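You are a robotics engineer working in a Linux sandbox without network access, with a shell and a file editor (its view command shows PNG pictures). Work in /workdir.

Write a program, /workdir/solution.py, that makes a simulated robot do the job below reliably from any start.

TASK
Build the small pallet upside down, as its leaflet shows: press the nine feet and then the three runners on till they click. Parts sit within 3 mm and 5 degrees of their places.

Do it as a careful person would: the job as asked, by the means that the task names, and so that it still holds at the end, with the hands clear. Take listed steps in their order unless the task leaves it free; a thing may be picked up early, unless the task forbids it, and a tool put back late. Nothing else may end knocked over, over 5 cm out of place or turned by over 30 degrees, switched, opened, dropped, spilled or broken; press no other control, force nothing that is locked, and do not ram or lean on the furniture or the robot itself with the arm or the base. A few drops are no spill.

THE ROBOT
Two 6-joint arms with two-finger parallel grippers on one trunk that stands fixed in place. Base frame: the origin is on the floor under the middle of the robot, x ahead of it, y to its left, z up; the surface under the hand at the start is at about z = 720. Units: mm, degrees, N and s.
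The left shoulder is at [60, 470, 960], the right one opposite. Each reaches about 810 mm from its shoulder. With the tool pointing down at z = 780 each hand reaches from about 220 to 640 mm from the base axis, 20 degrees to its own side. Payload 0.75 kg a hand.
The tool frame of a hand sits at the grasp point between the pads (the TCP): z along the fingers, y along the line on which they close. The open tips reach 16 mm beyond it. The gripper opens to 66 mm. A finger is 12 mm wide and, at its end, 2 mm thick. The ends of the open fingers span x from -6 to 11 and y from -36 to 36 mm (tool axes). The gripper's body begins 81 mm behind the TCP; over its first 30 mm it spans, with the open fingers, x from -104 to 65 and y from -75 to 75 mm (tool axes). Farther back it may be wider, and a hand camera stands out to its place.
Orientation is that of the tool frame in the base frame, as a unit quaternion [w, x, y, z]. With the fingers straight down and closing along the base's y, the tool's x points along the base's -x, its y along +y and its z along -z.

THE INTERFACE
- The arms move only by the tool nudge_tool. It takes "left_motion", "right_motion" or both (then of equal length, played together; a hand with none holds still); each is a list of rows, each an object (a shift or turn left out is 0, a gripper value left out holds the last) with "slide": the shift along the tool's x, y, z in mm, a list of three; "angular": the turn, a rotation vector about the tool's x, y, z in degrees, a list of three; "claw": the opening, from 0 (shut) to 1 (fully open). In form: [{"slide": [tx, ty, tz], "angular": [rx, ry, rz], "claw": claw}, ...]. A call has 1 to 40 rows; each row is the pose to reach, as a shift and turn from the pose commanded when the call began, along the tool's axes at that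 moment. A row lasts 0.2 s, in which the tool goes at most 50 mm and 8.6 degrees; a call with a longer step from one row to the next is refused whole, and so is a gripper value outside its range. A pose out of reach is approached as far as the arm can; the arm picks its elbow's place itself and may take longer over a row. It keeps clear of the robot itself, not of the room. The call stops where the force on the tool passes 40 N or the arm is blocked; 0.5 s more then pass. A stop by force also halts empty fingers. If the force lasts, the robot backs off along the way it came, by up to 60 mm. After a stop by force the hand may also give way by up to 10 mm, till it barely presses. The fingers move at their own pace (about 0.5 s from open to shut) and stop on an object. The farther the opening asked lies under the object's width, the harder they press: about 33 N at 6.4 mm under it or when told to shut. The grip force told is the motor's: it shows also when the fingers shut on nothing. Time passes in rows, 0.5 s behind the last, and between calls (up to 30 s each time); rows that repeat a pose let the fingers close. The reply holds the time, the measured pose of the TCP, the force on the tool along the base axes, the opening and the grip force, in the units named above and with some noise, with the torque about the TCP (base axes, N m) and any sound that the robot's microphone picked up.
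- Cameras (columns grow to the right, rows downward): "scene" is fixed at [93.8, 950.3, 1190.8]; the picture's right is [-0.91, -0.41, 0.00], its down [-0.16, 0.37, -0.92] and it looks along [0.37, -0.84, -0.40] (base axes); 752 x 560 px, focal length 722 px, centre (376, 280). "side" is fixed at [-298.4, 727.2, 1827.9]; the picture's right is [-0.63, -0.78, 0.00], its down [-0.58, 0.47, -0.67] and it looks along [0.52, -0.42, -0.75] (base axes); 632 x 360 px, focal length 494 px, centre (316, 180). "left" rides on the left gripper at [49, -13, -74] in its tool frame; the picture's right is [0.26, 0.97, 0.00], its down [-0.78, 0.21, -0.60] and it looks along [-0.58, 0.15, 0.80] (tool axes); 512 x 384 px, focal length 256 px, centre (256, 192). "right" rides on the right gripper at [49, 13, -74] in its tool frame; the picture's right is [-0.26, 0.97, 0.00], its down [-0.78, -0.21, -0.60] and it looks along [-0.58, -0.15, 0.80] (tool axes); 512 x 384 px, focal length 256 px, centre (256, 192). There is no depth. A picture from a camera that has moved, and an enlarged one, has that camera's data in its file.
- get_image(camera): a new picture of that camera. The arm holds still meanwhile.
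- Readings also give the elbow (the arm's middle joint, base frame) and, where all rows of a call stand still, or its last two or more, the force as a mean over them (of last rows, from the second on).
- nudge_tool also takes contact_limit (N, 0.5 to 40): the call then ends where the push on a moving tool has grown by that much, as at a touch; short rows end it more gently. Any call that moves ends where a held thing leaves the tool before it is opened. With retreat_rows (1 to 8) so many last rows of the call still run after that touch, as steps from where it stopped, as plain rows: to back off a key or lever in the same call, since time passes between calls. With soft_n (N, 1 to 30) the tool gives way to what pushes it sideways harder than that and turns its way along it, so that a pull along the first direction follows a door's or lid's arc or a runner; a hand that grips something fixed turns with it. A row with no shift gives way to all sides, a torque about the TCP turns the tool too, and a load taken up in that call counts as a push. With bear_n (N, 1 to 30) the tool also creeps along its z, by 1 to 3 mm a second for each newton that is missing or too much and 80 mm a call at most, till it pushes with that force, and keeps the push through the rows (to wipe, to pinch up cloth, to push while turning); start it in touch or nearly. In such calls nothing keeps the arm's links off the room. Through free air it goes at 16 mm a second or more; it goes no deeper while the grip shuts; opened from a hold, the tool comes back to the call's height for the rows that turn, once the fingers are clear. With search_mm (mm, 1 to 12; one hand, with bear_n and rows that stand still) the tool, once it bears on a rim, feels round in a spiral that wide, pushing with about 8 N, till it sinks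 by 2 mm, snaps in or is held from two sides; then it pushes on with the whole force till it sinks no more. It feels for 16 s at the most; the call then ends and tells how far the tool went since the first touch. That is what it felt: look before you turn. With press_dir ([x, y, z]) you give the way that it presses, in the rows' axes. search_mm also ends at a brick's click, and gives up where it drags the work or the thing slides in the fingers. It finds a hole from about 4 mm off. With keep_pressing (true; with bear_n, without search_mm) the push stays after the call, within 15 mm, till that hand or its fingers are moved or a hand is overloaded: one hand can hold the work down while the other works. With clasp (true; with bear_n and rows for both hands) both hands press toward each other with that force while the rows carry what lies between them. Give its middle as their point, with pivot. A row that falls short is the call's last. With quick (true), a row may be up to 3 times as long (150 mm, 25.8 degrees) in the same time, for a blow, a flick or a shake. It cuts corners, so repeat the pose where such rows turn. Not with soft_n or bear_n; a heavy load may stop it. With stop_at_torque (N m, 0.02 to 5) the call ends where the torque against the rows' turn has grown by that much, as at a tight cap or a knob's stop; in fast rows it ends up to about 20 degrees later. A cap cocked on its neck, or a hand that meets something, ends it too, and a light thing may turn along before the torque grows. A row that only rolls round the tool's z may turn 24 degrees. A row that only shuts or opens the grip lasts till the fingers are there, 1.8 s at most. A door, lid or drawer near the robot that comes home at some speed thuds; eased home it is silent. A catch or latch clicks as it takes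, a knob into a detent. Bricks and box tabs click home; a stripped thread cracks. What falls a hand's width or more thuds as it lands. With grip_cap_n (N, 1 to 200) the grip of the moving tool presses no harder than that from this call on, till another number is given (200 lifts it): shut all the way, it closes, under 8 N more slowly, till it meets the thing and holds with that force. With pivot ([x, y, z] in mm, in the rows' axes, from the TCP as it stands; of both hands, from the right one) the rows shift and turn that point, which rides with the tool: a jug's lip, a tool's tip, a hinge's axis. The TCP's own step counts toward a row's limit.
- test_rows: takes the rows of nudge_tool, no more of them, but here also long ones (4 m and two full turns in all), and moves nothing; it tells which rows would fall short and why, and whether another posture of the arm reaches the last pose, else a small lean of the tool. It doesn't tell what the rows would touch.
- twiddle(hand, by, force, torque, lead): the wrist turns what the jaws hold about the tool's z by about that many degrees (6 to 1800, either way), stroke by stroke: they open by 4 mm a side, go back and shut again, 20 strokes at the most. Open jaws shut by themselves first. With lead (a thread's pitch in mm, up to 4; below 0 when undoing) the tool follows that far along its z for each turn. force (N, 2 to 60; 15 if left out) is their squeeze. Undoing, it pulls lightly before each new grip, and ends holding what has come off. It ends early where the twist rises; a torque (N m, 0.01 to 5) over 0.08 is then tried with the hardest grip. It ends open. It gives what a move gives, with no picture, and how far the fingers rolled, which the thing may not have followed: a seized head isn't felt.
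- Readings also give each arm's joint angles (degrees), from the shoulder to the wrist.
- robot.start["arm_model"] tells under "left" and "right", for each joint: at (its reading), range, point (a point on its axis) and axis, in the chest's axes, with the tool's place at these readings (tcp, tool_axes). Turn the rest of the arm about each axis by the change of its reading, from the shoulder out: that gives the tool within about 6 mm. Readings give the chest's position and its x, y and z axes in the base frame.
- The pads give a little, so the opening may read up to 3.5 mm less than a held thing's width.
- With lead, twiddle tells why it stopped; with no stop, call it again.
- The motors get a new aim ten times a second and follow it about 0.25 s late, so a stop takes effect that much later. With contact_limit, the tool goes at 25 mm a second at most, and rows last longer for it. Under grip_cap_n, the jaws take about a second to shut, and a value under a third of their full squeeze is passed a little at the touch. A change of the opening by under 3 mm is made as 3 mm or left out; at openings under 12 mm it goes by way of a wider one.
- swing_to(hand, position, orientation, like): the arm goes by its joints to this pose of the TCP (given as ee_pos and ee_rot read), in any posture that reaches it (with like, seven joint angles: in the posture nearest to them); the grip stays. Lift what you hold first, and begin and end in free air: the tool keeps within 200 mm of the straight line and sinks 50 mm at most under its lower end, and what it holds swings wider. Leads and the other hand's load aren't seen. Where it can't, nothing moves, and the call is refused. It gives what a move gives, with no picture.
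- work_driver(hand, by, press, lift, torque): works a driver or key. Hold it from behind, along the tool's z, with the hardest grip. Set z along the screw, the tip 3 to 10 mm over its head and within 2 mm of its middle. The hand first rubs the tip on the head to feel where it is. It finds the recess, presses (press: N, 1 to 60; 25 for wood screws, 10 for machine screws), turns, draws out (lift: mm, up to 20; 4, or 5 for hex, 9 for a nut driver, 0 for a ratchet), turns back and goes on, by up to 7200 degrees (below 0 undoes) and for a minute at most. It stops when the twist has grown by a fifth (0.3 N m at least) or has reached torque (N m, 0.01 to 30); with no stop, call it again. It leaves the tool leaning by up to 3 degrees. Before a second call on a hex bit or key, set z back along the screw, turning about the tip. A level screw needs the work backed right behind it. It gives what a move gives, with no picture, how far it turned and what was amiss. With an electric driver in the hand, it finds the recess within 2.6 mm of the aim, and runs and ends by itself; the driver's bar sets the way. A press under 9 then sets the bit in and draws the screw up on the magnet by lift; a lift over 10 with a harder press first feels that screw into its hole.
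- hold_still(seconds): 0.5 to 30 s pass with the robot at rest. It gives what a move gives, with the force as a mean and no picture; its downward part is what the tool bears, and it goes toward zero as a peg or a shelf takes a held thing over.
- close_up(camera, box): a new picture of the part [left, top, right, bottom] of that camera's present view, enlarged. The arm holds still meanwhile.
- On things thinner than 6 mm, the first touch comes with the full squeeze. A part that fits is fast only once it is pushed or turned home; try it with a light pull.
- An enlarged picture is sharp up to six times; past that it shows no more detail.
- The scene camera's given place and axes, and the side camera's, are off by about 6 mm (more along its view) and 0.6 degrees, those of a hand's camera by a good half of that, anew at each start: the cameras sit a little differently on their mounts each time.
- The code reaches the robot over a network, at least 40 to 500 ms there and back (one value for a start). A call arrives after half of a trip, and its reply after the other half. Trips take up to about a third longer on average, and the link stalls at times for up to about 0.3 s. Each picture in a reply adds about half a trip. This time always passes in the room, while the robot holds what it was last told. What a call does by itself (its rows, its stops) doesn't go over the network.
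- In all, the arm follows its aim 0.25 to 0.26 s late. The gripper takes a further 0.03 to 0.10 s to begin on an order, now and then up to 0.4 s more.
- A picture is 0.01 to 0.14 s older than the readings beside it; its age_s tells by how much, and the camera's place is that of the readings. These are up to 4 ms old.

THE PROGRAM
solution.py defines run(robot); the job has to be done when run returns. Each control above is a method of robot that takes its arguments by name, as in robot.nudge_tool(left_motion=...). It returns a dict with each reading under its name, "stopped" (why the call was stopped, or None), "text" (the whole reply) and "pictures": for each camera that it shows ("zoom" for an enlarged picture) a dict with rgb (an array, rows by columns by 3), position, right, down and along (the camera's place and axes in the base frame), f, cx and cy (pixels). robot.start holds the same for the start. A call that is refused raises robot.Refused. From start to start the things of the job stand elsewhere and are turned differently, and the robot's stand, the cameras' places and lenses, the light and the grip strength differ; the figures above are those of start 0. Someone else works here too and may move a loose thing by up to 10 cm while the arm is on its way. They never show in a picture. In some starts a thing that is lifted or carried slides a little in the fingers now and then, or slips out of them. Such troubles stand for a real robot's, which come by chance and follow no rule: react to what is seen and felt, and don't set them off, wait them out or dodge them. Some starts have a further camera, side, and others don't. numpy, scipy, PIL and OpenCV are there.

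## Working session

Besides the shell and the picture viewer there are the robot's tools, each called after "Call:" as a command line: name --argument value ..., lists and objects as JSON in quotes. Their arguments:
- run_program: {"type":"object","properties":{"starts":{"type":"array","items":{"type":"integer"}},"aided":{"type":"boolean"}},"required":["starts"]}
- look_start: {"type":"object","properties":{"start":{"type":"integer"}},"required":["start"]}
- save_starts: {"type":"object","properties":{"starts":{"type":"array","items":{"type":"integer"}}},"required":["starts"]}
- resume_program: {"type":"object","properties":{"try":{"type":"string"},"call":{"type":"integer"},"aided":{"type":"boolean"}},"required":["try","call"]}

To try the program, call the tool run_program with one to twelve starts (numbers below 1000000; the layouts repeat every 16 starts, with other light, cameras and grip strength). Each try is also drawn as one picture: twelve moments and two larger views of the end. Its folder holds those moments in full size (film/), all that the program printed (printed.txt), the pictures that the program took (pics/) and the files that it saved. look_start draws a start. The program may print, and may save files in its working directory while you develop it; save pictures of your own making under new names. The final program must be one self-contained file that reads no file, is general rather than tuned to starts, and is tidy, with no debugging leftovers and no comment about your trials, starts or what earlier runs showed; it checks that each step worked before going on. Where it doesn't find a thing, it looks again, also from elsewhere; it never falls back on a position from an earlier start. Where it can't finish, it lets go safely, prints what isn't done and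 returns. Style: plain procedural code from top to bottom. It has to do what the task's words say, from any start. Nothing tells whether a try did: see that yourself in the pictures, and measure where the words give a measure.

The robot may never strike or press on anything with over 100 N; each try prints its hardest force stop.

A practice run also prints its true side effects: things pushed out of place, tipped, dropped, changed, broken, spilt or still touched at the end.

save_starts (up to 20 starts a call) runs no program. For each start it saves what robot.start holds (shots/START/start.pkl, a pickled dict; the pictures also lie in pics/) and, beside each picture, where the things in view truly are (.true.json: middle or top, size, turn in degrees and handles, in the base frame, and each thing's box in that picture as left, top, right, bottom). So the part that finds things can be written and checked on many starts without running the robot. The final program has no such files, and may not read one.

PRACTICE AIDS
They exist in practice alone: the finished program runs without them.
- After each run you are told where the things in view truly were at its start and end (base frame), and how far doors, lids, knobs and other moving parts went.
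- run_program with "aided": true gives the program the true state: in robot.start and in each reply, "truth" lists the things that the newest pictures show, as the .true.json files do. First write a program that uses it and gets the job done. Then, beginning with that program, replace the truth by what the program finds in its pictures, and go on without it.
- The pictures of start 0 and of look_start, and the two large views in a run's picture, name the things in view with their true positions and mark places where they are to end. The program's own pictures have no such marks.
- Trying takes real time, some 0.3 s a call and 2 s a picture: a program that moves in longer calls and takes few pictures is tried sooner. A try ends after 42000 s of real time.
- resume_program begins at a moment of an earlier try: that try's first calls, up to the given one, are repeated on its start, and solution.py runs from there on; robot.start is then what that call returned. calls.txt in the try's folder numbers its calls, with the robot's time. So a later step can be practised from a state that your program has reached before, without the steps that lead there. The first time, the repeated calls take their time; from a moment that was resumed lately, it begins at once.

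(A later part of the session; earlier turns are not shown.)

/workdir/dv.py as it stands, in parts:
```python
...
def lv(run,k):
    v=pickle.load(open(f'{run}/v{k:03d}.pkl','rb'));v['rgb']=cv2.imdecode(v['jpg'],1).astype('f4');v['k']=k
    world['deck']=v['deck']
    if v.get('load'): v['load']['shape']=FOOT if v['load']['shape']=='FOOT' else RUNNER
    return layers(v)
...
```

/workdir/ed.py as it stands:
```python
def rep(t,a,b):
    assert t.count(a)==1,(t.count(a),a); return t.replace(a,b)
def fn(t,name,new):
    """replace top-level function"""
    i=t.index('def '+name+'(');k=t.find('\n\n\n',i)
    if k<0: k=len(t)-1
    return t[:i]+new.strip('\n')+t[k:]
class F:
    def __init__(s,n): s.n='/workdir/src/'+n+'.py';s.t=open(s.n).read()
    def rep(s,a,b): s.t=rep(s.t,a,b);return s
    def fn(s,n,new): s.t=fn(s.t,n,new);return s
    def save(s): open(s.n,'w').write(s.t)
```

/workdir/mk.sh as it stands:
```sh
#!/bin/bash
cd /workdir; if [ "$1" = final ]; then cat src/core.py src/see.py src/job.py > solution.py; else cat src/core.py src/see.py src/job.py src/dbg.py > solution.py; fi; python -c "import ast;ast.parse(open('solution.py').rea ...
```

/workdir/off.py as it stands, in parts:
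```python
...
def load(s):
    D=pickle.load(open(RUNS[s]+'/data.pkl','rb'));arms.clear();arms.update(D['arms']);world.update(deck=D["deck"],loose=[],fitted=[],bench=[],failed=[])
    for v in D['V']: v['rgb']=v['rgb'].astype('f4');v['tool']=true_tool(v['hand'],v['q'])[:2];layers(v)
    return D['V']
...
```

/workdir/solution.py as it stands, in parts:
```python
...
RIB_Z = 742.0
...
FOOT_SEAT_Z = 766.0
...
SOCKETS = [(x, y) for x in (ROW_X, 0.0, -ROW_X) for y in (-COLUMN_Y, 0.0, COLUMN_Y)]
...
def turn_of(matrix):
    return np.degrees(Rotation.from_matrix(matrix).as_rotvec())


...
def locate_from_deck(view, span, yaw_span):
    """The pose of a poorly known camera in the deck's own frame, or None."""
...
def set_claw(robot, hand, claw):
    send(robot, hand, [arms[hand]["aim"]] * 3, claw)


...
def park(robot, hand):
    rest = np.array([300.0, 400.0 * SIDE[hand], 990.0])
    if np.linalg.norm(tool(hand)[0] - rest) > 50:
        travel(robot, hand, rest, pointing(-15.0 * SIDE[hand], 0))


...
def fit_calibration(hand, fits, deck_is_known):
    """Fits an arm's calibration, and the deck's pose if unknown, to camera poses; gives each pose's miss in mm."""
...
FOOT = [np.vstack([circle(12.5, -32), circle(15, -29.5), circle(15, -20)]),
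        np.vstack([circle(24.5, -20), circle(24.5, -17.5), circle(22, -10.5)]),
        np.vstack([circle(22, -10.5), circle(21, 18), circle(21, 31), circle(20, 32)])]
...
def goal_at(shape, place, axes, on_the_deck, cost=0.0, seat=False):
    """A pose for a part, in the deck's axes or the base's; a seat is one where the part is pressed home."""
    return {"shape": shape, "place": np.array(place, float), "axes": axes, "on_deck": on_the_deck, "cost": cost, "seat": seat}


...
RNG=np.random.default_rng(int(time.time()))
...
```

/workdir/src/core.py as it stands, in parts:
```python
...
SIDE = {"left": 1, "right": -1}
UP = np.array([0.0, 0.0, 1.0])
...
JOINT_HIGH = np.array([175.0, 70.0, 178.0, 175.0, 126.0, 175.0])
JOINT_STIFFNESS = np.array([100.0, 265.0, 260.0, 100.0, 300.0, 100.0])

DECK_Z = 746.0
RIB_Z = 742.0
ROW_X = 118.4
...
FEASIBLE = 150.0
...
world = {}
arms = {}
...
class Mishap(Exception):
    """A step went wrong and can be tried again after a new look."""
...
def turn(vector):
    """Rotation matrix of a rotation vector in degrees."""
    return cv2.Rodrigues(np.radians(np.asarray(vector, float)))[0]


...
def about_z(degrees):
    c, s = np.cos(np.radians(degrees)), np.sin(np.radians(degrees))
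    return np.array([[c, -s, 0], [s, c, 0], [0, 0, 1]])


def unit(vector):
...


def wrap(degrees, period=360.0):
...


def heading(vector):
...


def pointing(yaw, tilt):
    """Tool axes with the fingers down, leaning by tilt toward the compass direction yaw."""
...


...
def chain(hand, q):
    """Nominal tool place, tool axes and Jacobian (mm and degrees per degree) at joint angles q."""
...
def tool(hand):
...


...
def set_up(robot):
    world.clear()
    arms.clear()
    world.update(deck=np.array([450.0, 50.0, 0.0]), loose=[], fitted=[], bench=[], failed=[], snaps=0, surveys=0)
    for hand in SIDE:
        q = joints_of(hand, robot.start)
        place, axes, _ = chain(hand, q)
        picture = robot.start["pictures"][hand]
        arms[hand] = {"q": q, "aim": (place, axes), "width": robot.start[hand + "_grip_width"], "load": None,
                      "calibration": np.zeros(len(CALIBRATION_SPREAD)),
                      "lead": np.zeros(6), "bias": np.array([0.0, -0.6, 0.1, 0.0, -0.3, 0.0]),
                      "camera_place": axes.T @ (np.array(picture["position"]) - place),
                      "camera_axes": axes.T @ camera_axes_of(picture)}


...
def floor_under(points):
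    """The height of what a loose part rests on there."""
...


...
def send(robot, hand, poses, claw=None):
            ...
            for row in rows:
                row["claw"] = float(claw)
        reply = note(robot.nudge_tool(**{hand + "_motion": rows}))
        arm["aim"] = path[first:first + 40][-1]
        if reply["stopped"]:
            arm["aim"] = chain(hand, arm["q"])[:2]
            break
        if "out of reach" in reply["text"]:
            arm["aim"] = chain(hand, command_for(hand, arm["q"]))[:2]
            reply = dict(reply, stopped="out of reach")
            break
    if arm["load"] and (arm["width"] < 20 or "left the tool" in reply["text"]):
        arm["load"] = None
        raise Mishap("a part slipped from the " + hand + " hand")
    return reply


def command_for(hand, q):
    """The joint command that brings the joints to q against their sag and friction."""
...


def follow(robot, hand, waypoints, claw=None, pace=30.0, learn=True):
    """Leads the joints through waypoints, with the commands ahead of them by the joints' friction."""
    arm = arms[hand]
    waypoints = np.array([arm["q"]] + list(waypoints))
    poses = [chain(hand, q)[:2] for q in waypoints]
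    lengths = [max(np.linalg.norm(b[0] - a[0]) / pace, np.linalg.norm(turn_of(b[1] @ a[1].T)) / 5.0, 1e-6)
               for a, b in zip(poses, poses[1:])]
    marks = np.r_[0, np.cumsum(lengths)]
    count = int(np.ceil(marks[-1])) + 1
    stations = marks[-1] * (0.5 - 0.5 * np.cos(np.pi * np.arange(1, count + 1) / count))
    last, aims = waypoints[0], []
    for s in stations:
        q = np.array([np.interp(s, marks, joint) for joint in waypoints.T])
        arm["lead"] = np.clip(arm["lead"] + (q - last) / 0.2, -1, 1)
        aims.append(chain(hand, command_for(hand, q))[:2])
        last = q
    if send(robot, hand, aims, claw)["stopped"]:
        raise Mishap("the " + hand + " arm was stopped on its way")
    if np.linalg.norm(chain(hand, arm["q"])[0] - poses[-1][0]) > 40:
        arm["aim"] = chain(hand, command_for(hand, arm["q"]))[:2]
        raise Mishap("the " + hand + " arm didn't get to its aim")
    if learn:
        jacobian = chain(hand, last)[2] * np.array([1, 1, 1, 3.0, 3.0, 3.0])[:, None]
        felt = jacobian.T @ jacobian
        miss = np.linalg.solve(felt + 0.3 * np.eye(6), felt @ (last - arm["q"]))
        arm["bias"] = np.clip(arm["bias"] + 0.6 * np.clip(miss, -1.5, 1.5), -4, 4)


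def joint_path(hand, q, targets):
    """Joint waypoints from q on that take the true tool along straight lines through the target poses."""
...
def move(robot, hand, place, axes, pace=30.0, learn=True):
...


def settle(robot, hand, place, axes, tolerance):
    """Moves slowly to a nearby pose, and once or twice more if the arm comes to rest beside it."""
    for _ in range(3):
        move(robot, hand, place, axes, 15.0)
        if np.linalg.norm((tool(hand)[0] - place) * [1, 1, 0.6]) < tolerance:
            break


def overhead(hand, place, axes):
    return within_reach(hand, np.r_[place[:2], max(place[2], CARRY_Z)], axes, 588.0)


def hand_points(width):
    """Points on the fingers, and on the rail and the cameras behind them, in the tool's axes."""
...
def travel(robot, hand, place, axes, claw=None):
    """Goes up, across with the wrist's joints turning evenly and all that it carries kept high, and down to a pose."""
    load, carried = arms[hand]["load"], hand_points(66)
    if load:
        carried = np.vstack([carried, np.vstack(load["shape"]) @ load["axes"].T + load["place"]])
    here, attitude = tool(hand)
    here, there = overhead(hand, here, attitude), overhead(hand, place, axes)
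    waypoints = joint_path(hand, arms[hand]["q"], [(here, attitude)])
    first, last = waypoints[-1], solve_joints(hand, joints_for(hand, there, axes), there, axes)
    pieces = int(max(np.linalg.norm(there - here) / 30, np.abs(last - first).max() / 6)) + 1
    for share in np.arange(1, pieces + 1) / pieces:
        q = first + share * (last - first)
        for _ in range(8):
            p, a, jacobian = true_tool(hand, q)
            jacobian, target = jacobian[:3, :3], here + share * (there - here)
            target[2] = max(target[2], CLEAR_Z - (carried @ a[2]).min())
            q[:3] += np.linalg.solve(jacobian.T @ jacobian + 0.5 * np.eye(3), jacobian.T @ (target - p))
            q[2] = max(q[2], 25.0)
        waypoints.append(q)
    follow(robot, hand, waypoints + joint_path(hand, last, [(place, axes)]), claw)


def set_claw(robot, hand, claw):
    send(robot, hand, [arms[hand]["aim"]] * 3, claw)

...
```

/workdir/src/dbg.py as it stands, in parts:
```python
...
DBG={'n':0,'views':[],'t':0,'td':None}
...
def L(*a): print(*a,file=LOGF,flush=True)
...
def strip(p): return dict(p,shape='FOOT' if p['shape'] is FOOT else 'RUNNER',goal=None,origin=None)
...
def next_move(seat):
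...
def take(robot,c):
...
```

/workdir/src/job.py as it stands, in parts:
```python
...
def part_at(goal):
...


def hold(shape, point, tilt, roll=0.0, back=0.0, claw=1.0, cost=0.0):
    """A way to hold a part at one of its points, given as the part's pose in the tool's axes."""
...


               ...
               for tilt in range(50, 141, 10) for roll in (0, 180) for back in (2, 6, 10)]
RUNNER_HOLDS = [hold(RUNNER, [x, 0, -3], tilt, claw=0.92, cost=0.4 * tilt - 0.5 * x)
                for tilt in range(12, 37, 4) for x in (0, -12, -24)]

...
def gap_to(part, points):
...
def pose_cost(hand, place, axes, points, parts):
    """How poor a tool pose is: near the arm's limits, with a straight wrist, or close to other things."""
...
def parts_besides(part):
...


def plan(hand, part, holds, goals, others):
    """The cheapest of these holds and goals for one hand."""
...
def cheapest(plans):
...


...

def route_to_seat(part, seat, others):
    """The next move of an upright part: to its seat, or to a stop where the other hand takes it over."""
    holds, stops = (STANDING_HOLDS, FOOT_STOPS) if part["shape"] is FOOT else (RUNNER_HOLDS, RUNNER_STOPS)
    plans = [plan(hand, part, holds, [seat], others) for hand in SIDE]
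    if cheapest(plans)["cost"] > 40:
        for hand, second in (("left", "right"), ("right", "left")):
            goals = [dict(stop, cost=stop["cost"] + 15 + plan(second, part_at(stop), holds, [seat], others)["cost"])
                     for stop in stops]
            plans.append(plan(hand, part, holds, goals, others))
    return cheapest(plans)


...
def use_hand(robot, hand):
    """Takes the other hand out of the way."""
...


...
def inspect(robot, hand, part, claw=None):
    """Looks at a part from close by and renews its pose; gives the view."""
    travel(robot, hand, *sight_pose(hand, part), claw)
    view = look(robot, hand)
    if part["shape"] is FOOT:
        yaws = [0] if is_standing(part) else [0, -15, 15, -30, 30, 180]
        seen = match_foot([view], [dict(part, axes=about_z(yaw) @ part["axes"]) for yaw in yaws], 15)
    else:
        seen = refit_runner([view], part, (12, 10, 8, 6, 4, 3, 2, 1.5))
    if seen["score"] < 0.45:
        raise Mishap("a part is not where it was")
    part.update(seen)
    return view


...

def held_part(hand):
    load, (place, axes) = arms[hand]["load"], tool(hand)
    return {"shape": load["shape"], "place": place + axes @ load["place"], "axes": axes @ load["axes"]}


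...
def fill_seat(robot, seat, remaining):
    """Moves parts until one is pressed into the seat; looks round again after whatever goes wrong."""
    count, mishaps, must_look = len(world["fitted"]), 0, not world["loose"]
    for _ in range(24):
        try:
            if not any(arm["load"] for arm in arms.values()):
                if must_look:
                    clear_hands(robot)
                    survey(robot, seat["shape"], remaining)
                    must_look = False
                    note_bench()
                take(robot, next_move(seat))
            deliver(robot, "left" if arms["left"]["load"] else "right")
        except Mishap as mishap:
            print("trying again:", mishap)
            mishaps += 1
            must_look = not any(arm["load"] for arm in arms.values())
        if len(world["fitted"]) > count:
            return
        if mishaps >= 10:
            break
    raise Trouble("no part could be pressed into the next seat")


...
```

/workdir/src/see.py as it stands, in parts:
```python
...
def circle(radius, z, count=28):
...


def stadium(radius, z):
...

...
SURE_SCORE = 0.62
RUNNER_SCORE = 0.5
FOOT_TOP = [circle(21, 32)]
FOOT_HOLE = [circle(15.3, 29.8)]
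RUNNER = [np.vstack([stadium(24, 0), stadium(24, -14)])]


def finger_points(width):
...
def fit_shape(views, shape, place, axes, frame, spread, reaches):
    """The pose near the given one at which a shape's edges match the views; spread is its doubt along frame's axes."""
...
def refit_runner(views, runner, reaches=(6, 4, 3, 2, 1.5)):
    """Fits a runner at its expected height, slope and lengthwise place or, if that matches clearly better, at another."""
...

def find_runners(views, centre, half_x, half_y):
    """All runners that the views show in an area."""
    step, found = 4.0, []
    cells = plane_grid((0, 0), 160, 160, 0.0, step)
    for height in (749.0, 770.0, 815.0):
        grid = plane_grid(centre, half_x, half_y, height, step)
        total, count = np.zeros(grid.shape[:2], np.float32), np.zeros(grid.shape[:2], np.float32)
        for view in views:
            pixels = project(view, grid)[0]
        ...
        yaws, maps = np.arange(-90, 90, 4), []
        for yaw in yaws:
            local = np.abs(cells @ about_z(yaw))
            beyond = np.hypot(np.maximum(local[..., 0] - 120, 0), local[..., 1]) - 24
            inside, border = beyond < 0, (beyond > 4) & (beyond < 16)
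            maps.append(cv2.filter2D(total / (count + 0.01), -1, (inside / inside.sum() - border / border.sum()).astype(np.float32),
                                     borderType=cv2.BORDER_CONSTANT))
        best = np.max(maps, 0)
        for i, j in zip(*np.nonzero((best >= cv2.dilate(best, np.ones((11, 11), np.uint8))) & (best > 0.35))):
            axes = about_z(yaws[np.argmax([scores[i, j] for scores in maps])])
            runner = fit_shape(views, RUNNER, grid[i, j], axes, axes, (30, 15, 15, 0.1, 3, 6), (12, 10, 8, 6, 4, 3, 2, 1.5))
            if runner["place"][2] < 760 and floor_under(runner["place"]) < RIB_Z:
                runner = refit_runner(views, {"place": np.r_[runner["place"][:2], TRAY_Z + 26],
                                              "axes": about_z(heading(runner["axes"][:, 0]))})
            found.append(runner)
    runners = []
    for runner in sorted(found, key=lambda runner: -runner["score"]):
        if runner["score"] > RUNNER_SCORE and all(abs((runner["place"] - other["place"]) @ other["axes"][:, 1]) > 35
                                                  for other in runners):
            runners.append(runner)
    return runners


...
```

View /workdir/v/a.png

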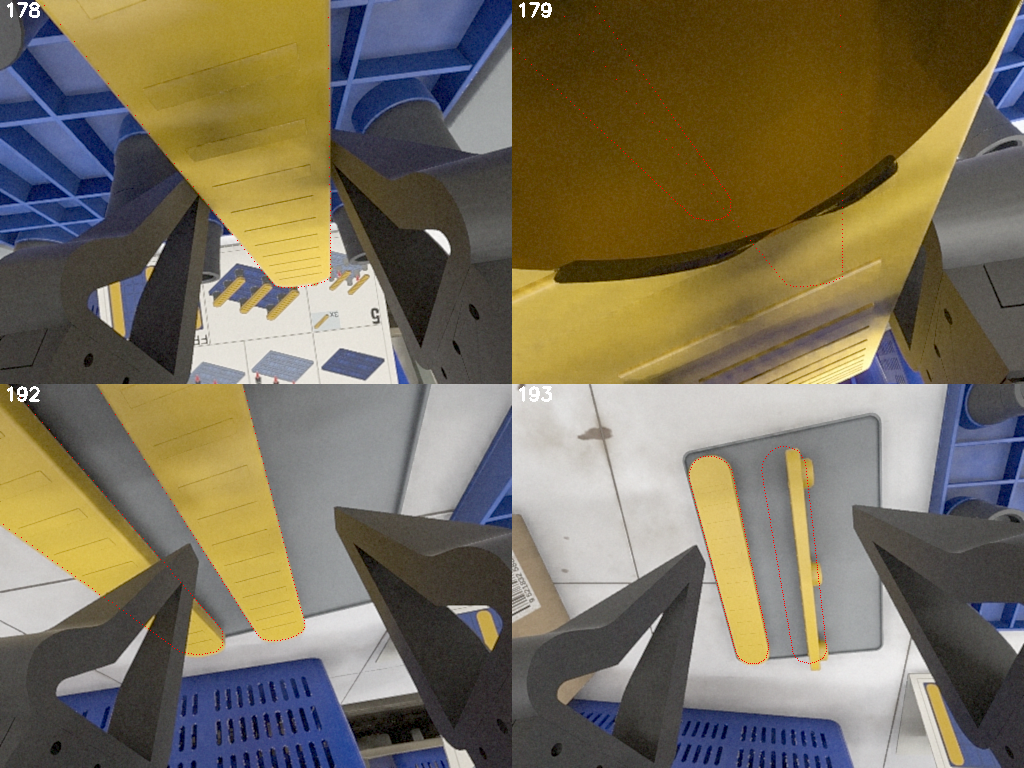

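```bash
cd /workdir && cat > t21.py <<'E'
import glob,re,numpy as np
E=[]
for f in glob.glob('runs/01[89]*/log.txt')+glob.glob('runs/020*/log.txt'):
    for l in open(f):
        m=re.match(r'   settle (\d+) \[([^\]]*)\]',l)
        if m: e=np.array(m[2].split(),float);E.append((np.linalg.norm(e[:3]*[1,1,.6]),int(m[1]),f[5:17],l.strip()[:60]))
E.sort(reverse=True);print(len(E),np.bincount([e[1] for e in E]))
for e in E[:10]: print(e)
E
python t21.py; cat > t22.py <<'E'
from dv import *
PEGS=[np.vstack([circle(12.5,-26),circle(15,-23.5),circle(15,-14)])+[x,0,0] for x in(-118.4,0,118.4)]
RUNNER[:]=RUNNER[:1]+PEGS
def about_x(a): return turn([a,0,0])
def go(V,p,yaw,label):
    out=[]
    for roll in (0,-22,22,-46,46,-90,90):
        fr=about_z(yaw);a=fr@about_x(roll);pl=np.array(p)-[0,0,9]+a@[0,0,9]
        f=fit_shape(V,RUNNER,pl,a,fr,(15,15,8,8 if roll else .1,2,5),(12,10,8,6,4,3,2,1.5))
        r=np.degrees(np.arctan2(f['axes'][2,1],f['axes'][2,2]));out.append(f"{roll}:{r:.0f}/z{f['place'][2]:.0f}/{f['score']:.2f}")
    print(label,*out)
R='runs/021_start124'
go([lv(R,k) for k in range(147,157)],[483,48,769],14,'124 survey')
go([lv(R,157)],[483,48,765],14,'124 insp')
go([lv(R,157),lv(R,158)],[483,48,765],14,'124 both')
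go([lv(R,k) for k in range(147,157)],[463,-376,750],0,'level survey')
go([lv(R,k) for k in range(147,149)],[463,-376,750],0,'level survey2')
go([lv(R,145)],[464,47,768],10,'level insp')
go([lv(R,145),lv(R,146)],[464,47,768],10,'level both')
R='runs/021_start123'
go([lv(R,k) for k in range(152,162)],[457,44,771],9,'123 survey')
go([lv(R,162)],[457,44,767],9,'123 insp')
go([lv(R,162),lv(R,163)],[457,44,767],9,'123 both')
go([lv(R,k) for k in range(193,203)],[513,-370,755],6,'123 side tray')
go([lv(R,k) for k in range(181,191)],[445,40,770],9,'123 side deck')
E
python t22.py
```

```text
918 [  0 804  83  31]
(np.float64(5.907622195096772), 3, '020_start108', 'settle 3 [-3.2  2.1 -7.5  0.3  1.   0. ] q [10. 53. 63. 11. ')
(np.float64(5.873125232787055), 3, '020_start108', 'settle 3 [ 3.7 -0.1  7.6 -0.4 -1.1  0. ] q [ 23.  25. 111.  ')
(np.float64(3.9342597778997765), 3, '020_start105', 'settle 3 [-3.2 -0.2 -3.8  0.4  0.4 -0.5] q [51. 57. 54.  0. ')
(np.float64(3.7802645410076794), 1, '019_start22/', 'settle 1 [-1.9 -2.6 -3.3 -0.7  0.7 -0. ] q [39. 39. 80. -0. ')
(np.float64(3.723385556184049), 1, '020_start108', 'settle 1 [-0.9  2.1 -4.9  0.7  0.4  0. ] q [48. 54. 55.  2. ')
(np.float64(3.4890686436354326), 1, '018_start7/l', 'settle 1 [-0.8  1.7 -4.9  0.5  0.5 -0.2] q [35. 56. 53.  4. ')
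(np.float64(3.4828149534535995), 1, '018_start4/l', 'settle 1 [-2.1 -1.4 -4.  -0.6  0.5  0.1] q [54. 51. 59. -5. ')
(np.float64(3.2781702213277453), 1, '020_start108', 'settle 1 [ 2.  -0.3  4.3  0.  -0.3 -0. ] q [ 50.  55.  41. -')
(np.float64(3.2053704934063396), 1, '019_start25/', 'settle 1 [ 0.6  2.7 -2.7  0.3  0.5  0.3] q [32. 56. 49. -0. ')
(np.float64(3.1880401503117866), 3, '020_start108', 'settle 3 [-2.8  0.5 -2.4  0.2  0.6  0.5] q [12. 52. 69.  5. ')
124 survey 0:-0/z769/0.74 -22:-25/z767/0.95 22:-25/z767/0.95 -46:-25/z767/0.95 46:-0/z767/0.76 -90:-96/z766/0.40 90:84/z768/0.39
124 insp 0:-0/z760/0.85 -22:-29/z765/0.91 22:13/z758/0.87 -46:-32/z767/0.90 46:35/z763/0.87 -90:-137/z763/0.85 90:39/z767/0.86
124 both 0:-0/z759/0.89 -22:-25/z764/0.94 22:18/z760/0.86 -46:-29/z766/0.93 46:21/z760/0.86 -90:-150/z747/0.85 90:30/z758/0.83
level survey 0:-0/z750/0.94 -22:-2/z750/0.93 22:-2/z750/0.93 -46:-24/z755/0.68 46:43/z754/0.53 -90:-112/z744/0.52 90:65/z750/0.55
level survey2 0:0/z752/0.94 -22:-19/z751/0.93 22:11/z752/0.94 -46:-22/z752/0.93 46:12/z752/0.94 -90:-23/z752/0.93 90:157/z739/0.93
level insp 0:-0/z769/0.91 -22:-5/z768/0.91 22:2/z768/0.91 -46:-24/z768/0.90 46:29/z767/0.89 -90:-144/z760/0.91 90:98/z756/0.21
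level both 0:-0/z768/0.94 -22:-4/z768/0.94 22:14/z767/0.92 -46:-5/z768/0.94 46:15/z768/0.91 -90:-149/z756/0.90 90:101/z757/0.19
123 survey 0:-0/z771/0.75 -22:-29/z766/0.96 22:-29/z766/0.96 -46:-29/z766/0.96 46:-8/z771/0.75 -90:-90/z765/0.41 90:90/z764/0.39
123 insp 0:-0/z757/0.86 -22:-29/z761/0.91 22:7/z757/0.85 -46:-31/z762/0.91 46:34/z759/0.88 -90:-138/z760/0.85 90:37/z762/0.87
123 both 0:-0/z757/0.84 -22:-28/z764/0.93 22:-26/z763/0.93 -46:-30/z765/0.93 46:20/z756/0.84 -90:-148/z744/0.86 90:49/z746/0.55
123 side tray 0:-0/z757/0.41 -22:-31/z753/0.45 22:30/z746/0.39 -46:-83/z757/0.51 46:30/z746/0.39 -90:-92/z749/0.70 90:88/z749/0.83
123 side deck 0:-0/z783/0.34 -22:12/z784/0.34 22:63/z773/0.46 -46:-87/z771/0.72 46:64/z773/0.46 -90:-92/z766/0.78 90:88/z766/0.60
```

```bash
cd /workdir && cp -r src src_v20 && python - <<'E'
from ed import *
c=F('core')
c.rep('''JOINT_STIFFNESS = np.array([100.0, 265.0, 260.0, 100.0, 300.0, 100.0])
''','''JOINT_STIFFNESS = np.array([100.0, 265.0, 260.0, 100.0, 300.0, 100.0])
JOINT_SAG = np.array([0.0, -0.6, 0.1, 0.0, -0.3, 0.0])
''')
c.rep('''"lead": np.zeros(6), "bias": np.array([0.0, -0.6, 0.1, 0.0, -0.3, 0.0]),''','''"lead": np.zeros(6), "bias": JOINT_SAG,''')
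c.rep('''            arm["aim"] = chain(hand, command_for(hand, arm["q"]))[:2]
            reply = dict''','''            renew_aim(hand)
            reply = dict''')
c.rep('''        arm["aim"] = chain(hand, command_for(hand, arm["q"]))[:2]
        raise Mishap''','''        renew_aim(hand)
        raise Mishap''')
c.rep('''def follow(robot, hand, waypoints''','''def renew_aim(hand):
    """Reckons the commanded pose anew from where the arm rests."""
    arm = arms[hand]
    arm["bias"] = JOINT_SAG
    arm["aim"] = chain(hand, command_for(hand, arm["q"]))[:2]


def follow(robot, hand, waypoints''')
c.fn('settle','''
def settle(robot, hand, place, axes, tolerance):
    """Moves slowly to a nearby pose, and once or twice more if the arm comes to rest beside it."""
    bias = arms[hand]["bias"]
    for _ in range(3):
        move(robot, hand, place, axes, 15.0)
        miss = np.linalg.norm((tool(hand)[0] - place) * [1, 1, 0.6])
        if miss < tolerance or miss > 12:
            break
    if miss > tolerance + 3.5:
        arms[hand]["bias"] = bias
        raise Mishap("something is in the way of the " + hand + " hand")
''')
c.rep('''    follow(robot, hand, waypoints + joint_path(hand, last, [(place, axes)]), claw)
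''','''    follow(robot, hand, waypoints + joint_path(hand, last, [(place, axes)]), claw)
    if np.linalg.norm(tool(hand)[0] - place) > 18 or np.abs(arms[hand]["bias"] - JOINT_SAG).max() > 2.5:
        renew_aim(hand)
        move(robot, hand, place, axes)
''')
c.save()
s=F('see')
s.rep('''RUNNER = [np.vstack([stadium(24, 0), stadium(24, -14)])]
''','''RUNNER = [np.vstack([stadium(24, 0), stadium(24, -14)])]
RUNNER_PEGS = [np.vstack([circle(12.5, -26), circle(15, -23.5), circle(15, -14)]) + [x, 0, 0] for x in (-ROW_X, 0, ROW_X)]
''')
s.rep('''def find_runners(views''','''def fit_rolled_runner(views, runner):
    """The best match of a runner that leans or lies on its side near a level one."""
    fits, frame = [], about_z(heading(runner["axes"][:, 0]))
    for roll in (-90, -50, -25, 25, 50, 90):
        axes = frame @ turn([roll, 0, 0])
        place = np.r_[runner["place"][:2], floor_under(runner["place"]) + 17] + 9 * axes[:, 2] + 8 * abs(axes[2, 1]) * UP
        fits.append(fit_shape(views, RUNNER + RUNNER_PEGS, place, axes, frame, (15, 15, 8, 8, 2, 5), WIDE_REACHES))
    return dict(max(fits, key=lambda fit: fit["score"]), shape=RUNNER)


def find_runners(views''')
s.rep('''(30, 15, 15, 0.1, 3, 6), (12, 10, 8, 6, 4, 3, 2, 1.5))''','''(30, 15, 15, 0.1, 3, 6), WIDE_REACHES)''')
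s.rep('''RUNNER_SCORE = 0.5
''','''RUNNER_SCORE = 0.5
WIDE_REACHES = (12, 10, 8, 6, 4, 3, 2, 1.5)
''')
s.rep('''            found.append(runner)
''','''            if runner["score"] < 0.85:
                rolled = fit_rolled_runner(views, runner)
                runner = rolled if rolled["score"] > runner["score"] + 0.08 else runner
            found.append(runner)
''')
s.rep('''        if runner["score"] > RUNNER_SCORE and all(abs((runner["place"] - other["place"]) @ other["axes"][:, 1]) > 35
                                                  for other in runners):''','''        gaps = [np.cross(runner["place"] - other["place"], other["axes"][:, 0])[2] for other in runners]
        if runner["score"] > RUNNER_SCORE and all(abs(gap) > 35 for gap in gaps):''')
s.rep("(best > 0.35)","(best > 0.25)")
s.save()
j=F('job')
j.rep("refit_runner([view], part, (12, 10, 8, 6, 4, 3, 2, 1.5))","refit_runner([view], part, WIDE_REACHES)")
j.rep('''RUNNER_HOLDS = [hold(RUNNER, [x, 0, -3], tilt, claw=0.92, cost=0.4 * tilt - 0.5 * x)
                for tilt in range(12, 37, 4) for x in (0, -12, -24)]''','''RUNNER_HOLDS = [hold(RUNNER, [x, 0, z], tilt, claw=0.92, cost=0.4 * tilt - 0.5 * x + 5 * (z + 3))
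                for tilt in range(12, 37, 4) for x in (0, -12, -24) for z in (-3, 5)]''')
j.rep('''    plans = [plan(hand, part, holds, [seat], others) for hand in SIDE]
''','''    stops = [stop for stop in stops if is_vacant(part_at(stop), part)]
    plans = [plan(hand, part, holds, [seat], others) for hand in SIDE]
''')
j.rep('''def route_to_seat(''','''def is_vacant(pose, part):
    """Whether a part in this pose would keep clear of the other loose ones."""
    points = np.vstack(pose["shape"]) @ pose["axes"].T + pose["place"]
    return all(gap_to(other, points) > 8 for other in world["loose"] if other is not part)


def route_to_seat(''')
j.rep('''def held_part(hand):''','''def tip_back(robot, runner):
    """Pushes a runner that leans steeply or lies on its side over onto its pegs."""
    toward_pegs = -unit(runner["axes"][:, 2] * [1, 1, 0])
    touch, ways = np.r_[runner["place"][:2], floor_under(runner["place"]) + 36], []
    for hand in SIDE:
        for tilt in range(0, 41, 10):
            axes = pointing(wrap(heading(runner["axes"][:, 0]), 180), tilt)
            for along in (0, -60, 60):
                places = [touch + along * runner["axes"][:, 0] + push * toward_pegs - 16 * axes[:, 2] for push in (-25, 50)]
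                cost = sum(pose_cost(hand, place, axes, hand_points(0), parts_besides(runner)) for place in places)
                ways.append({"cost": cost + 0.2 * abs(along), "hand": hand, "places": places, "axes": axes})
    way = cheapest(ways)
    if way["cost"] > 2 * FEASIBLE:
        raise Mishap("a runner that lies on its side can't be reached")
    hand, (first, last), axes = way["hand"], way["places"], way["axes"]
    use_hand(robot, hand)
    travel(robot, hand, first + 70 * UP, axes, 0.0)
    settle(robot, hand, first + 40 * UP, axes, 4.0)
    settle(robot, hand, first, axes, 3.0)
    move(robot, hand, last, axes, 6.0, False)
    move(robot, hand, last + 70 * UP, axes, 20.0, False)
    raise Mishap("a runner had to be tipped back onto its pegs")


def held_part(hand):''')
j.rep('''                take(robot, next_move(seat))
''','''                for part in world["loose"]:
                    if part["shape"] is RUNNER and part["axes"][2, 2] < 0.8:
                        tip_back(robot, part)
                take(robot, next_move(seat))
''')
j.save()
E
cat >> src/dbg.py <<'E'
_tr=travel
DBG['tm']=[]
def travel(robot,hand,p,R,claw=None):
    _tr(robot,hand,p,R,claw);m=np.linalg.norm(tool(hand)[0]-p);b=np.abs(arms[hand]['bias']-JOINT_SAG).max()
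    if m>11 or b>1.8: L(f'   travel miss {m:.0f} bias {b:.1f}',hand)
_ra=renew_aim
def renew_aim(hand):
    L('   RENEW',hand,arms[hand]['bias']);_ra(hand)
E
cat > t23.py <<'E'
from dv import *
import re
for run in sys.argv[1:]:
  for run in sorted(glob.glob('runs/'+run+'*')):
    for l in open(run+'/log.txt'):
        m=re.match(r'survey views (\d+) (\d+) expected (\d+) (.*)',l)
        if not m: continue
        a,b,n=map(int,m.groups()[:3])
        V=[lv(run,k) for k in range(a,b)]
        if V[0]['hand']!='right': continue
        low,high=(120,620) if b-a==2 else (-260,620)
        t=time.time();ft=find_runners(V,world['deck'][:2]+[40,-(low+high)/2],300,(high-low)/2)
        print(run[5:],a,b,'exp',n,f'{time.time()-t:.0f}s',[f"{p['place'].round(0)} r{np.degrees(np.arctan2(p['axes'][2,1],p['axes'][2,2])):.0f} {p['score']:.2f}" for p in ft if not(p['axes'][2,2]>.999 and p['score']>.85)],len(ft),flush=True)
E
(python t23.py 021 > /tmp/a.txt &  python t23.py 018 019 020 > /tmp/b.txt; wait); cat /tmp/a.txt /tmp/b.txt
```

```text
021_start122 147 149 exp 3 1s [] 3
021_start122 155 161 exp 3 2s ['[498.  51. 772.] r0 0.82'] 3
021_start123 144 146 exp 3 1s [] 3
021_start123 152 162 exp 3 7s ['[458.  46. 766.] r-29 0.96', '[ 519. -464.  749.] r5 0.73'] 3
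021_start123 164 175 exp 3 7s ['[451.  63. 767.] r-89 0.87', '[ 517. -464.  750.] r5 0.84'] 3
021_start123 181 191 exp 3 4s ['[ 518. -464.  749.] r3 0.88', '[449.  57. 766.] r-92 0.78'] 3
021_start123 193 203 exp 3 7s ['[ 518. -379.  749.] r87 0.84', '[449.  58. 766.] r-91 0.83', '[ 519. -464.  749.] r4 0.77'] 3
021_start123 211 221 exp 3 4s ['[ 518. -380.  749.] r88 0.84', '[ 519. -452.  750.] r6 0.74'] 3
021_start124 139 141 exp 3 2s [] 3
021_start124 147 157 exp 3 5s ['[483.  51. 767.] r-25 0.95', '[ 464. -456.  749.] r4 0.90'] 3
021_start124 165 175 exp 3 7s ['[482.  52. 767.] r-27 0.94'] 3
021_start124 179 185 exp 3 3s ['[494. 161. 823.] r-85 0.92'] 3
021_start124 186 196 exp 3 8s ['[494. 161. 822.] r-88 0.87'] 3
018_start0 100 102 exp 3 1s [] 3
018_start0 104 106 exp 3 1s [] 3
018_start13 73 75 exp 3 1s [] 3
018_start3 73 75 exp 3 1s [] 3
018_start4 97 99 exp 3 1s [] 3
018_start7 100 102 exp 3 1s [] 3
019_start22 101 103 exp 3 1s [] 3
019_start24 73 75 exp 3 1s [] 3
019_start25 81 83 exp 3 1s [] 3
019_start30 89 91 exp 3 1s [] 3
020_start103 93 95 exp 3 1s [] 3
020_start104 96 98 exp 3 1s [] 3
020_start105 81 83 exp 3 1s [] 3
020_start106 93 95 exp 3 1s [] 3
020_start107 93 95 exp 3 1s [] 3
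020_start108 134 136 exp 3 1s [] 3
020_start109 73 75 exp 3 1s [] 3
020_start110 97 99 exp 3 1s [] 3
```

```bash
cd /workdir && python - <<'E'
from ed import *
F('job').rep('''touch, ways = np.r_[runner["place"][:2], floor_under(runner["place"]) + 36], []''','''touch, ways = runner["place"] + 11 * UP, []''').save()
E
cat > src/scen2.py <<'E'

SC={'deck':0,'tray':0}
_su=set_up
def set_up(robot):
    global RNG
    _su(robot);RNG=np.random.default_rng(SEED)
    world['fitted']=[goal_at(FOOT,[x,y,FOOT_SEAT_Z],np.eye(3),True,seat=True) for x,y in SOCKETS];world['bench']=[np.zeros(2)]
    for h in SIDE: park(robot,h)
_fs=fill_seat
def fill_seat(robot,seat,n):
    if seat['shape'] is RUNNER: _fs(robot,seat,n)
_take2=take
def take(robot,c):
    _take2(robot,c);hand=c['hand'];ld=arms[hand]['load'];p,R=tool(hand)
    kind='deck' if floor_under(p)>=RIB_Z else 'tray'
    if SC[kind]<(2 if kind=='deck' else 1):
        SC[kind]+=1;d=np.r_[RNG.uniform(-18,18),RNG.uniform(-8,8),RNG.uniform(25,60)]
        roll=RNG.choice([-1,1])*RNG.uniform(35,55) if kind=='tray' else 0
        if kind=='tray': d[2]=30;d[1]=15
        L('SCENARIO drop',kind,d,roll)
        move(robot,hand,p+[0,0,d[2]+20],R);move(robot,hand,p+d+[0,0,20],turn([roll,0,0])@R);move(robot,hand,p+d,turn([roll,0,0])@R)
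        set_claw(robot,hand,1.0);arms[hand]['load']=None;move(robot,hand,p+d+[0,0,70],turn([roll,0,0])@R)
        raise Mishap('scenario drop')
E
./mk.sh && cat src/scen2.py >> solution.py && echo "SEED=1" >> solution.py; for r in 020_start107 020_start108 020_start106; do grep -m1 "SEAT 9" runs/$r/log.txt | cut -c1-30; grep -n "" runs/$r/calls.txt | awk 'NR==1'; done; grep -m1 "SEAT 9" runs/020_start107/log.txt; sed -n '425,445p' runs/020_start107/calls.txt | cut -c1-80
```

```text
t=742.0 call~377 SEAT 9 right 
1:1 3.1 s nudge_tool
t=870.0 call~519 SEAT 9 right 
1:1 2.8 s nudge_tool
t=627.2 call~381 SEAT 9 right 
1:1 3.0 s nudge_tool
t=742.0 call~377 SEAT 9 right [ 498.4 -306.3  750.4] -> [-34.5  72.  768. ] seat=False cost 115 tilt 20 cpu 0.5
425 742.4 s get_image
426 745.5 s nudge_tool
427 745.9 s get_image
428 746.6 s get_image
429 749.4 s nudge_tool
430 750.7 s nudge_tool
431 751.1 s get_image
432 752.9 s nudge_tool
433 754.4 s nudge_tool
434 756.2 s nudge_tool
435 760.8 s nudge_tool
436 761.2 s get_image
437 763.2 s nudge_tool
438 764.5 s nudge_tool
439 765.0 s get_image
440 766.6 s nudge_tool
441 768.0 s nudge_tool
442 769.3 s nudge_tool
443 769.7 s get_image
444 771.6 s nudge_tool
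445 773.3 s nudge_tool
```

Call:
resume_program --try "020_start107" --call 425 --aided true

```text
start 107: the program crashed; ended at 743 s after 0 calls; force stops 0; side effects: none; picture: runs/022_start107/film.png
truly, at the start (base frame, mm): pallet deck middle [466.0, -23.0, 733.0], turned -89.0 degrees; pallet foot middle [382.0, 402.0, 756.0], turned -90.0 degrees; pallet foot middle [383.0, 326.0, 756.0], turned -90.0 degrees; pallet foot middle [383.0, 250.0, 756.0], turned -90.0 degrees; pallet foot middle [470.0, 402.0, 756.0], turned -90.0 degrees; pallet foot middle [471.0, 326.0, 756.0], turned -90.0 degrees; pallet foot middle [471.0, 250.0, 756.0], turned -90.0 degrees; pallet foot middle [577.0, 410.0, 747.0], turned -171.0 degrees; pallet foot middle [559.0, 327.0, 756.0], turned -90.0 degrees; pallet foot middle [643.0, 307.0, 743.0], turned 134.0 degrees; pallet runner middle [507.0, -295.0, 737.0], turned -82.0 degrees; pallet runner middle [518.0, -373.0, 737.0], turned -82.0 degrees; pallet runner middle [528.0, -450.0, 737.0], turned -82.0 degrees; foot tray middle [471.0, 326.0, 725.0], turned -90.0 degrees; runner tray middle [518.0, -373.0, 724.0], turned -82.0 degrees
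truly, at the end (base frame, mm): pallet deck middle [468.0, -20.0, 733.0], turned -89.0 degrees; pallet foot middle [583.0, 150.0, 766.0], turned -60.0 degrees; pallet foot middle [586.0, -18.0, 766.0], turned -100.0 degrees; pallet foot middle [589.0, -186.0, 766.0], turned -120.0 degrees; pallet foot middle [465.0, 148.0, 766.0], turned -120.0 degrees; pallet foot middle [468.0, -20.0, 766.0], turned -79.0 degrees; pallet foot middle [471.0, -188.0, 766.0], turned -109.0 degrees; pallet foot middle [350.0, -22.0, 766.0], turned 12.0 degrees; pallet foot middle [353.0, -190.0, 766.0], turned -129.0 degrees; pallet foot middle [347.0, 146.0, 766.0], turned 11.0 degrees; pallet runner middle [507.0, -295.0, 737.0], turned -82.0 degrees; pallet runner middle [518.0, -373.0, 737.0], turned -82.0 degrees; pallet runner middle [528.0, -450.0, 737.0], turned -82.0 degrees; runner tray middle [518.0, -373.0, 724.0], turned -82.0 degrees; foot tray middle [471.0, 325.0, 725.0], turned -90.0 degrees; barcode reader middle [390.0, 640.0, 742.0], turned -30.0 degrees
truly, parts that move: left full carton flap turns from 0 (shut) to 190 (open) degrees: 243 at the start, 243 to 243 on the way, 243 at the end
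Traceback (most recent call last):
  File "solution.py", line 1440, in run
    set_up(robot)
    ~~~~~~^^^^^^^
  File "solution.py", line 1550, in set_up
    _su(robot);RNG=np.random.default_rng(SEED)
    ~~~^^^^^^^
  File "solution.py", line 213, in set_up
    picture = robot.start["pictures"][hand]
              ~~~~~~~~~~~~~~~~~~~~~~~^^^^^^
KeyError: 'left'
```

```bash
cd /workdir && python - <<'E'
t=open('src/scen2.py').read()
t=t.replace("    _su(robot);","    st=dict(robot.hold_still(seconds=1));st['pictures']={h:robot.get_image(camera=h)['pictures'][h] for h in SIDE};st['truth']=robot.get_image(camera='scene')['truth'];robot.start=st\n    _su(robot);")
open('src/scen2.py','w').write(t)
E
./mk.sh && cat src/scen2.py >> solution.py && echo "SEED=1" >> solution.py
```

```text
(no output)
```

Call:
resume_program --try "020_start107" --call 425 --aided true

```text
start 107: the program ran to its end; ended at 840 s after 43 calls; force stops 0; side effects: none; picture: runs/023_start107/film.png
truly, at the start (base frame, mm): pallet deck middle [466.0, -23.0, 733.0], turned -89.0 degrees; pallet foot middle [382.0, 402.0, 756.0], turned -90.0 degrees; pallet foot middle [383.0, 326.0, 756.0], turned -90.0 degrees; pallet foot middle [383.0, 250.0, 756.0], turned -90.0 degrees; pallet foot middle [470.0, 402.0, 756.0], turned -90.0 degrees; pallet foot middle [471.0, 326.0, 756.0], turned -90.0 degrees; pallet foot middle [471.0, 250.0, 756.0], turned -90.0 degrees; pallet foot middle [577.0, 410.0, 747.0], turned -171.0 degrees; pallet foot middle [559.0, 327.0, 756.0], turned -90.0 degrees; pallet foot middle [643.0, 307.0, 743.0], turned 134.0 degrees; pallet runner middle [507.0, -295.0, 737.0], turned -82.0 degrees; pallet runner middle [518.0,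 -373.0, 737.0], turned -82.0 degrees; pallet runner middle [528.0, -450.0, 737.0], turned -82.0 degrees; foot tray middle [471.0, 326.0, 725.0], turned -90.0 degrees; runner tray middle [518.0, -373.0, 724.0], turned -82.0 degrees
truly, at the end (base frame, mm): pallet deck middle [468.0, -20.0, 733.0], turned -89.0 degrees; pallet foot middle [583.0, 150.0, 766.0], turned -60.0 degrees; pallet foot middle [586.0, -18.0, 766.0], turned -100.0 degrees; pallet foot middle [589.0, -186.0, 766.0], turned -120.0 degrees; pallet foot middle [465.0, 148.0, 766.0], turned -120.0 degrees; pallet foot middle [468.0, -20.0, 766.0], turned -79.0 degrees; pallet foot middle [471.0, -188.0, 766.0], turned -109.0 degrees; pallet foot middle [350.0, -22.0, 766.0], turned 12.0 degrees; pallet foot middle [353.0, -190.0, 766.0], turned -129.0 degrees; pallet foot middle [347.0, 146.0, 766.0], turned 11.0 degrees; pallet runner middle [507.0, -295.0, 737.0], turned -82.0 degrees; pallet runner middle [518.0, -373.0, 737.0], turned -82.0 degrees; pallet runner middle [528.0, -450.0, 737.0], turned -82.0 degrees; runner tray middle [518.0, -373.0, 724.0], turned -82.0 degrees; foot tray middle [471.0, 325.0, 725.0], turned -90.0 degrees; barcode reader middle [390.0, 640.0, 742.0], turned -30.0 degrees
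truly, parts that move: barcode reader clear key slides from 0 (shut) to 2 (open) mm: -0 at the start, -0 to -0 on the way, -0 at the end; left full carton flap turns from 0 (shut) to 190 (open) degrees: 243 at the start, 243 to 243 on the way, 243 at the end
Not finished (the left hand's camera doesn't find the deck): 0 feet and 3 runners are not pressed on.
```

```bash
cd /workdir && cat > mkcal.py <<'E'
# calibration of a logged run, for resuming
from dv import *
run='runs/'+sys.argv[1];out={}
st=pickle.load(open('shots/0/start.pkl','rb')) if glob.glob('shots/0/start.pkl') else pickle.load(open(sorted(glob.glob('shots/*/start.pkl'))[0],'rb'))
class R: start=st
set_up(R)
dk=lv(run,18)['deck'].copy()
for hand,ks in (('left',range(9)),('right',range(9,18))):
    fits=[]
    for k in ks:
        v=lv(run,k);f=locate_from_deck(v,*((50,6) if fits else (170,16)))
        if f: fits.append(f)
    world['deck']=dk.copy();m=fit_calibration(hand,fits,hand=='right');dk=world['deck'].copy();out[hand]=arms[hand]['calibration'].round(4).tolist();print('#',m.round(1),dk)
last=lv(run,int(sys.argv[2]))['deck']
print('CAL=',out);print('DECK0=',dk.tolist());print('DECK=',last.tolist())
E
python mkcal.py 020_start107 93 > src/cal107.py; cat src/cal107.py | cut -c1-250; grep calibrated runs/020_start107/log.txt; python mkcal.py 020_start108 134 > src/cal108.py
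cat >> src/scen2.py <<'E'
def calibrate(robot,hand,k):
    arms[hand]['calibration']=np.array(CAL[hand]);world['deck']=np.array(DECK)
    dk=[t for t in robot.start['truth'] if t['name']=='pallet deck'][0];DBG['td']=(np.array(dk['centre'][:2]+[wrap(dk['yaw']+90,180)]),world['deck'].copy())
E
./mk.sh && cat src/scen2.py src/cal107.py >> solution.py && echo "SEED=1" >> solution.py
```

```text
# [0.5 0.6 0.4 0.8 0.4 1.  0.8 0.6 0.5] [463.52 -32.94  -0.39]
# [0.8 0.3 0.6 0.7 0.5 0.9 0.5 0.4 0.4] [463.52 -32.94  -0.39]
CAL= {'left': [0.0001, 0.083, -0.502, 3.3863, -0.7809, -1.0766, 2.365, -0.7435, -5.0281, -0.0487, 0.3633, 0.0207, 0.0, -0.0, -1.6035, -0.0541, -0.0636, -0.154], 'right': [-0.3695, 0.1741, 0.2728, -2.8479, 0.9219, 1.2684, 1.6024, 2.6902, -7.9074, -0.0
DECK0= [463.51907519081817, -32.94279194493915, -0.38832188061868667]
DECK= [465.9653962285586, -30.358941382268313, -0.18352615339324835]
calibrated left [-0.   0.1 -0.5  3.4 -0.8 -1.1  2.6 -0.9 -5.3 -0.1  0.2  0.   0.  -0.  -1.6 -0.1 -0.1 -0.2] [463.5 -33.   -0.4]
calibrated right [ -0.4   0.2   0.3  -2.8   0.9   1.2   4.9   3.  -10.5  -0.1  -0.   -0.   -8.    0.9   0.6  -0.5  -0.4  -0.2] [463.5 -33.   -0.4]
```

```bash
cd /workdir && python - <<'E'
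t=open('mkcal.py').read()
t+="print('CAM=',{h:(arms[h]['camera_place'].tolist(),arms[h]['camera_axes'].tolist()) for h in SIDE})\n"
open('mkcal.py','w').write(t)
t=open('src/scen2.py').read()
t=t.replace("arms[hand]['calibration']=np.array(CAL[hand]);","c=np.array(CAL[hand]);a=arms[hand];c[6:9]+=np.array(CAM[hand][0])-a['camera_place'];c[9:12]=turn_of(turn(c[9:12])@np.array(CAM[hand][1])@a['camera_axes'].T);a['calibration']=c;L(c);")
open('src/scen2.py','w').write(t)
E
python mkcal.py 020_start107 93 > src/cal107.py & python mkcal.py 020_start108 134 > src/cal108.py; wait
./mk.sh && cat src/scen2.py src/cal107.py >> solution.py && echo "SEED=1" >> solution.py; awk '$2>866 && $2<872' runs/020_start108/calls.txt
```

```text
573 866.4 s nudge_tool
574 868.2 s nudge_tool
575 868.3 s get_image
576 870.0 s nudge_tool
577 870.1 s get_image
```

Call:
resume_program --try "020_start107" --call 425 --aided true

```text
start 107: the program ran to its end; ended at 1045 s after 187 calls; force stops 0; side effects: none; picture: runs/024_start107/film.png
truly, at the start (base frame, mm): pallet deck middle [466.0, -23.0, 733.0], turned -89.0 degrees; pallet foot middle [382.0, 402.0, 756.0], turned -90.0 degrees; pallet foot middle [383.0, 326.0, 756.0], turned -90.0 degrees; pallet foot middle [383.0, 250.0, 756.0], turned -90.0 degrees; pallet foot middle [470.0, 402.0, 756.0], turned -90.0 degrees; pallet foot middle [471.0, 326.0, 756.0], turned -90.0 degrees; pallet foot middle [471.0, 250.0, 756.0], turned -90.0 degrees; pallet foot middle [577.0, 410.0, 747.0], turned -171.0 degrees; pallet foot middle [559.0, 327.0, 756.0], turned -90.0 degrees; pallet foot middle [643.0, 307.0, 743.0], turned 134.0 degrees; pallet runner middle [507.0, -295.0, 737.0], turned -82.0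 degrees; pallet runner middle [518.0, -373.0, 737.0], turned -82.0 degrees; pallet runner middle [528.0, -450.0, 737.0], turned -82.0 degrees; foot tray middle [471.0, 326.0, 725.0], turned -90.0 degrees; runner tray middle [518.0, -373.0, 724.0], turned -82.0 degrees
truly, at the end (base frame, mm): pallet deck middle [468.0, -20.0, 733.0], turned -89.0 degrees; pallet foot middle [583.0, 150.0, 766.0], turned -60.0 degrees; pallet foot middle [586.0, -18.0, 766.0], turned -100.0 degrees; pallet foot middle [589.0, -186.0, 766.0], turned -120.0 degrees; pallet foot middle [465.0, 148.0, 766.0], turned -120.0 degrees; pallet foot middle [468.0, -20.0, 766.0], turned -79.0 degrees; pallet foot middle [471.0, -188.0, 766.0], turned -109.0 degrees; pallet foot middle [350.0, -22.0, 766.0], turned 12.0 degrees; pallet foot middle [353.0, -190.0, 766.0], turned -129.0 degrees; pallet foot middle [347.0, 146.0, 766.0], turned 11.0 degrees; pallet runner middle [465.0, 148.0, 799.0], turned -89.0 degrees; pallet runner middle [468.0, -20.0, 799.0], turned -89.0 degrees; pallet runner middle [471.0, -188.0, 799.0], turned -89.0 degrees; foot tray middle [471.0, 325.0, 725.0], turned -90.0 degrees; runner tray middle [518.0, -372.0, 724.0], turned -82.0 degrees; barcode reader middle [390.0, 640.0, 742.0], turned -30.0 degrees
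truly, parts that move: barcode reader clear key slides from 0 (shut) to 2 (open) mm: -0 at the start, -0 to -0 on the way, -0 at the end; barcode reader power key slides from 0 (shut) to 2 (open) mm: -0 at the start, -0 to -0 on the way, -0 at the end; left full carton flap turns from 0 (shut) to 190 (open) degrees: 243 at the start, 243 to 243 on the way, 243 at the end
trying again: scenario drop
trying again: scenario drop
trying again: scenario drop
The pallet is built.
```

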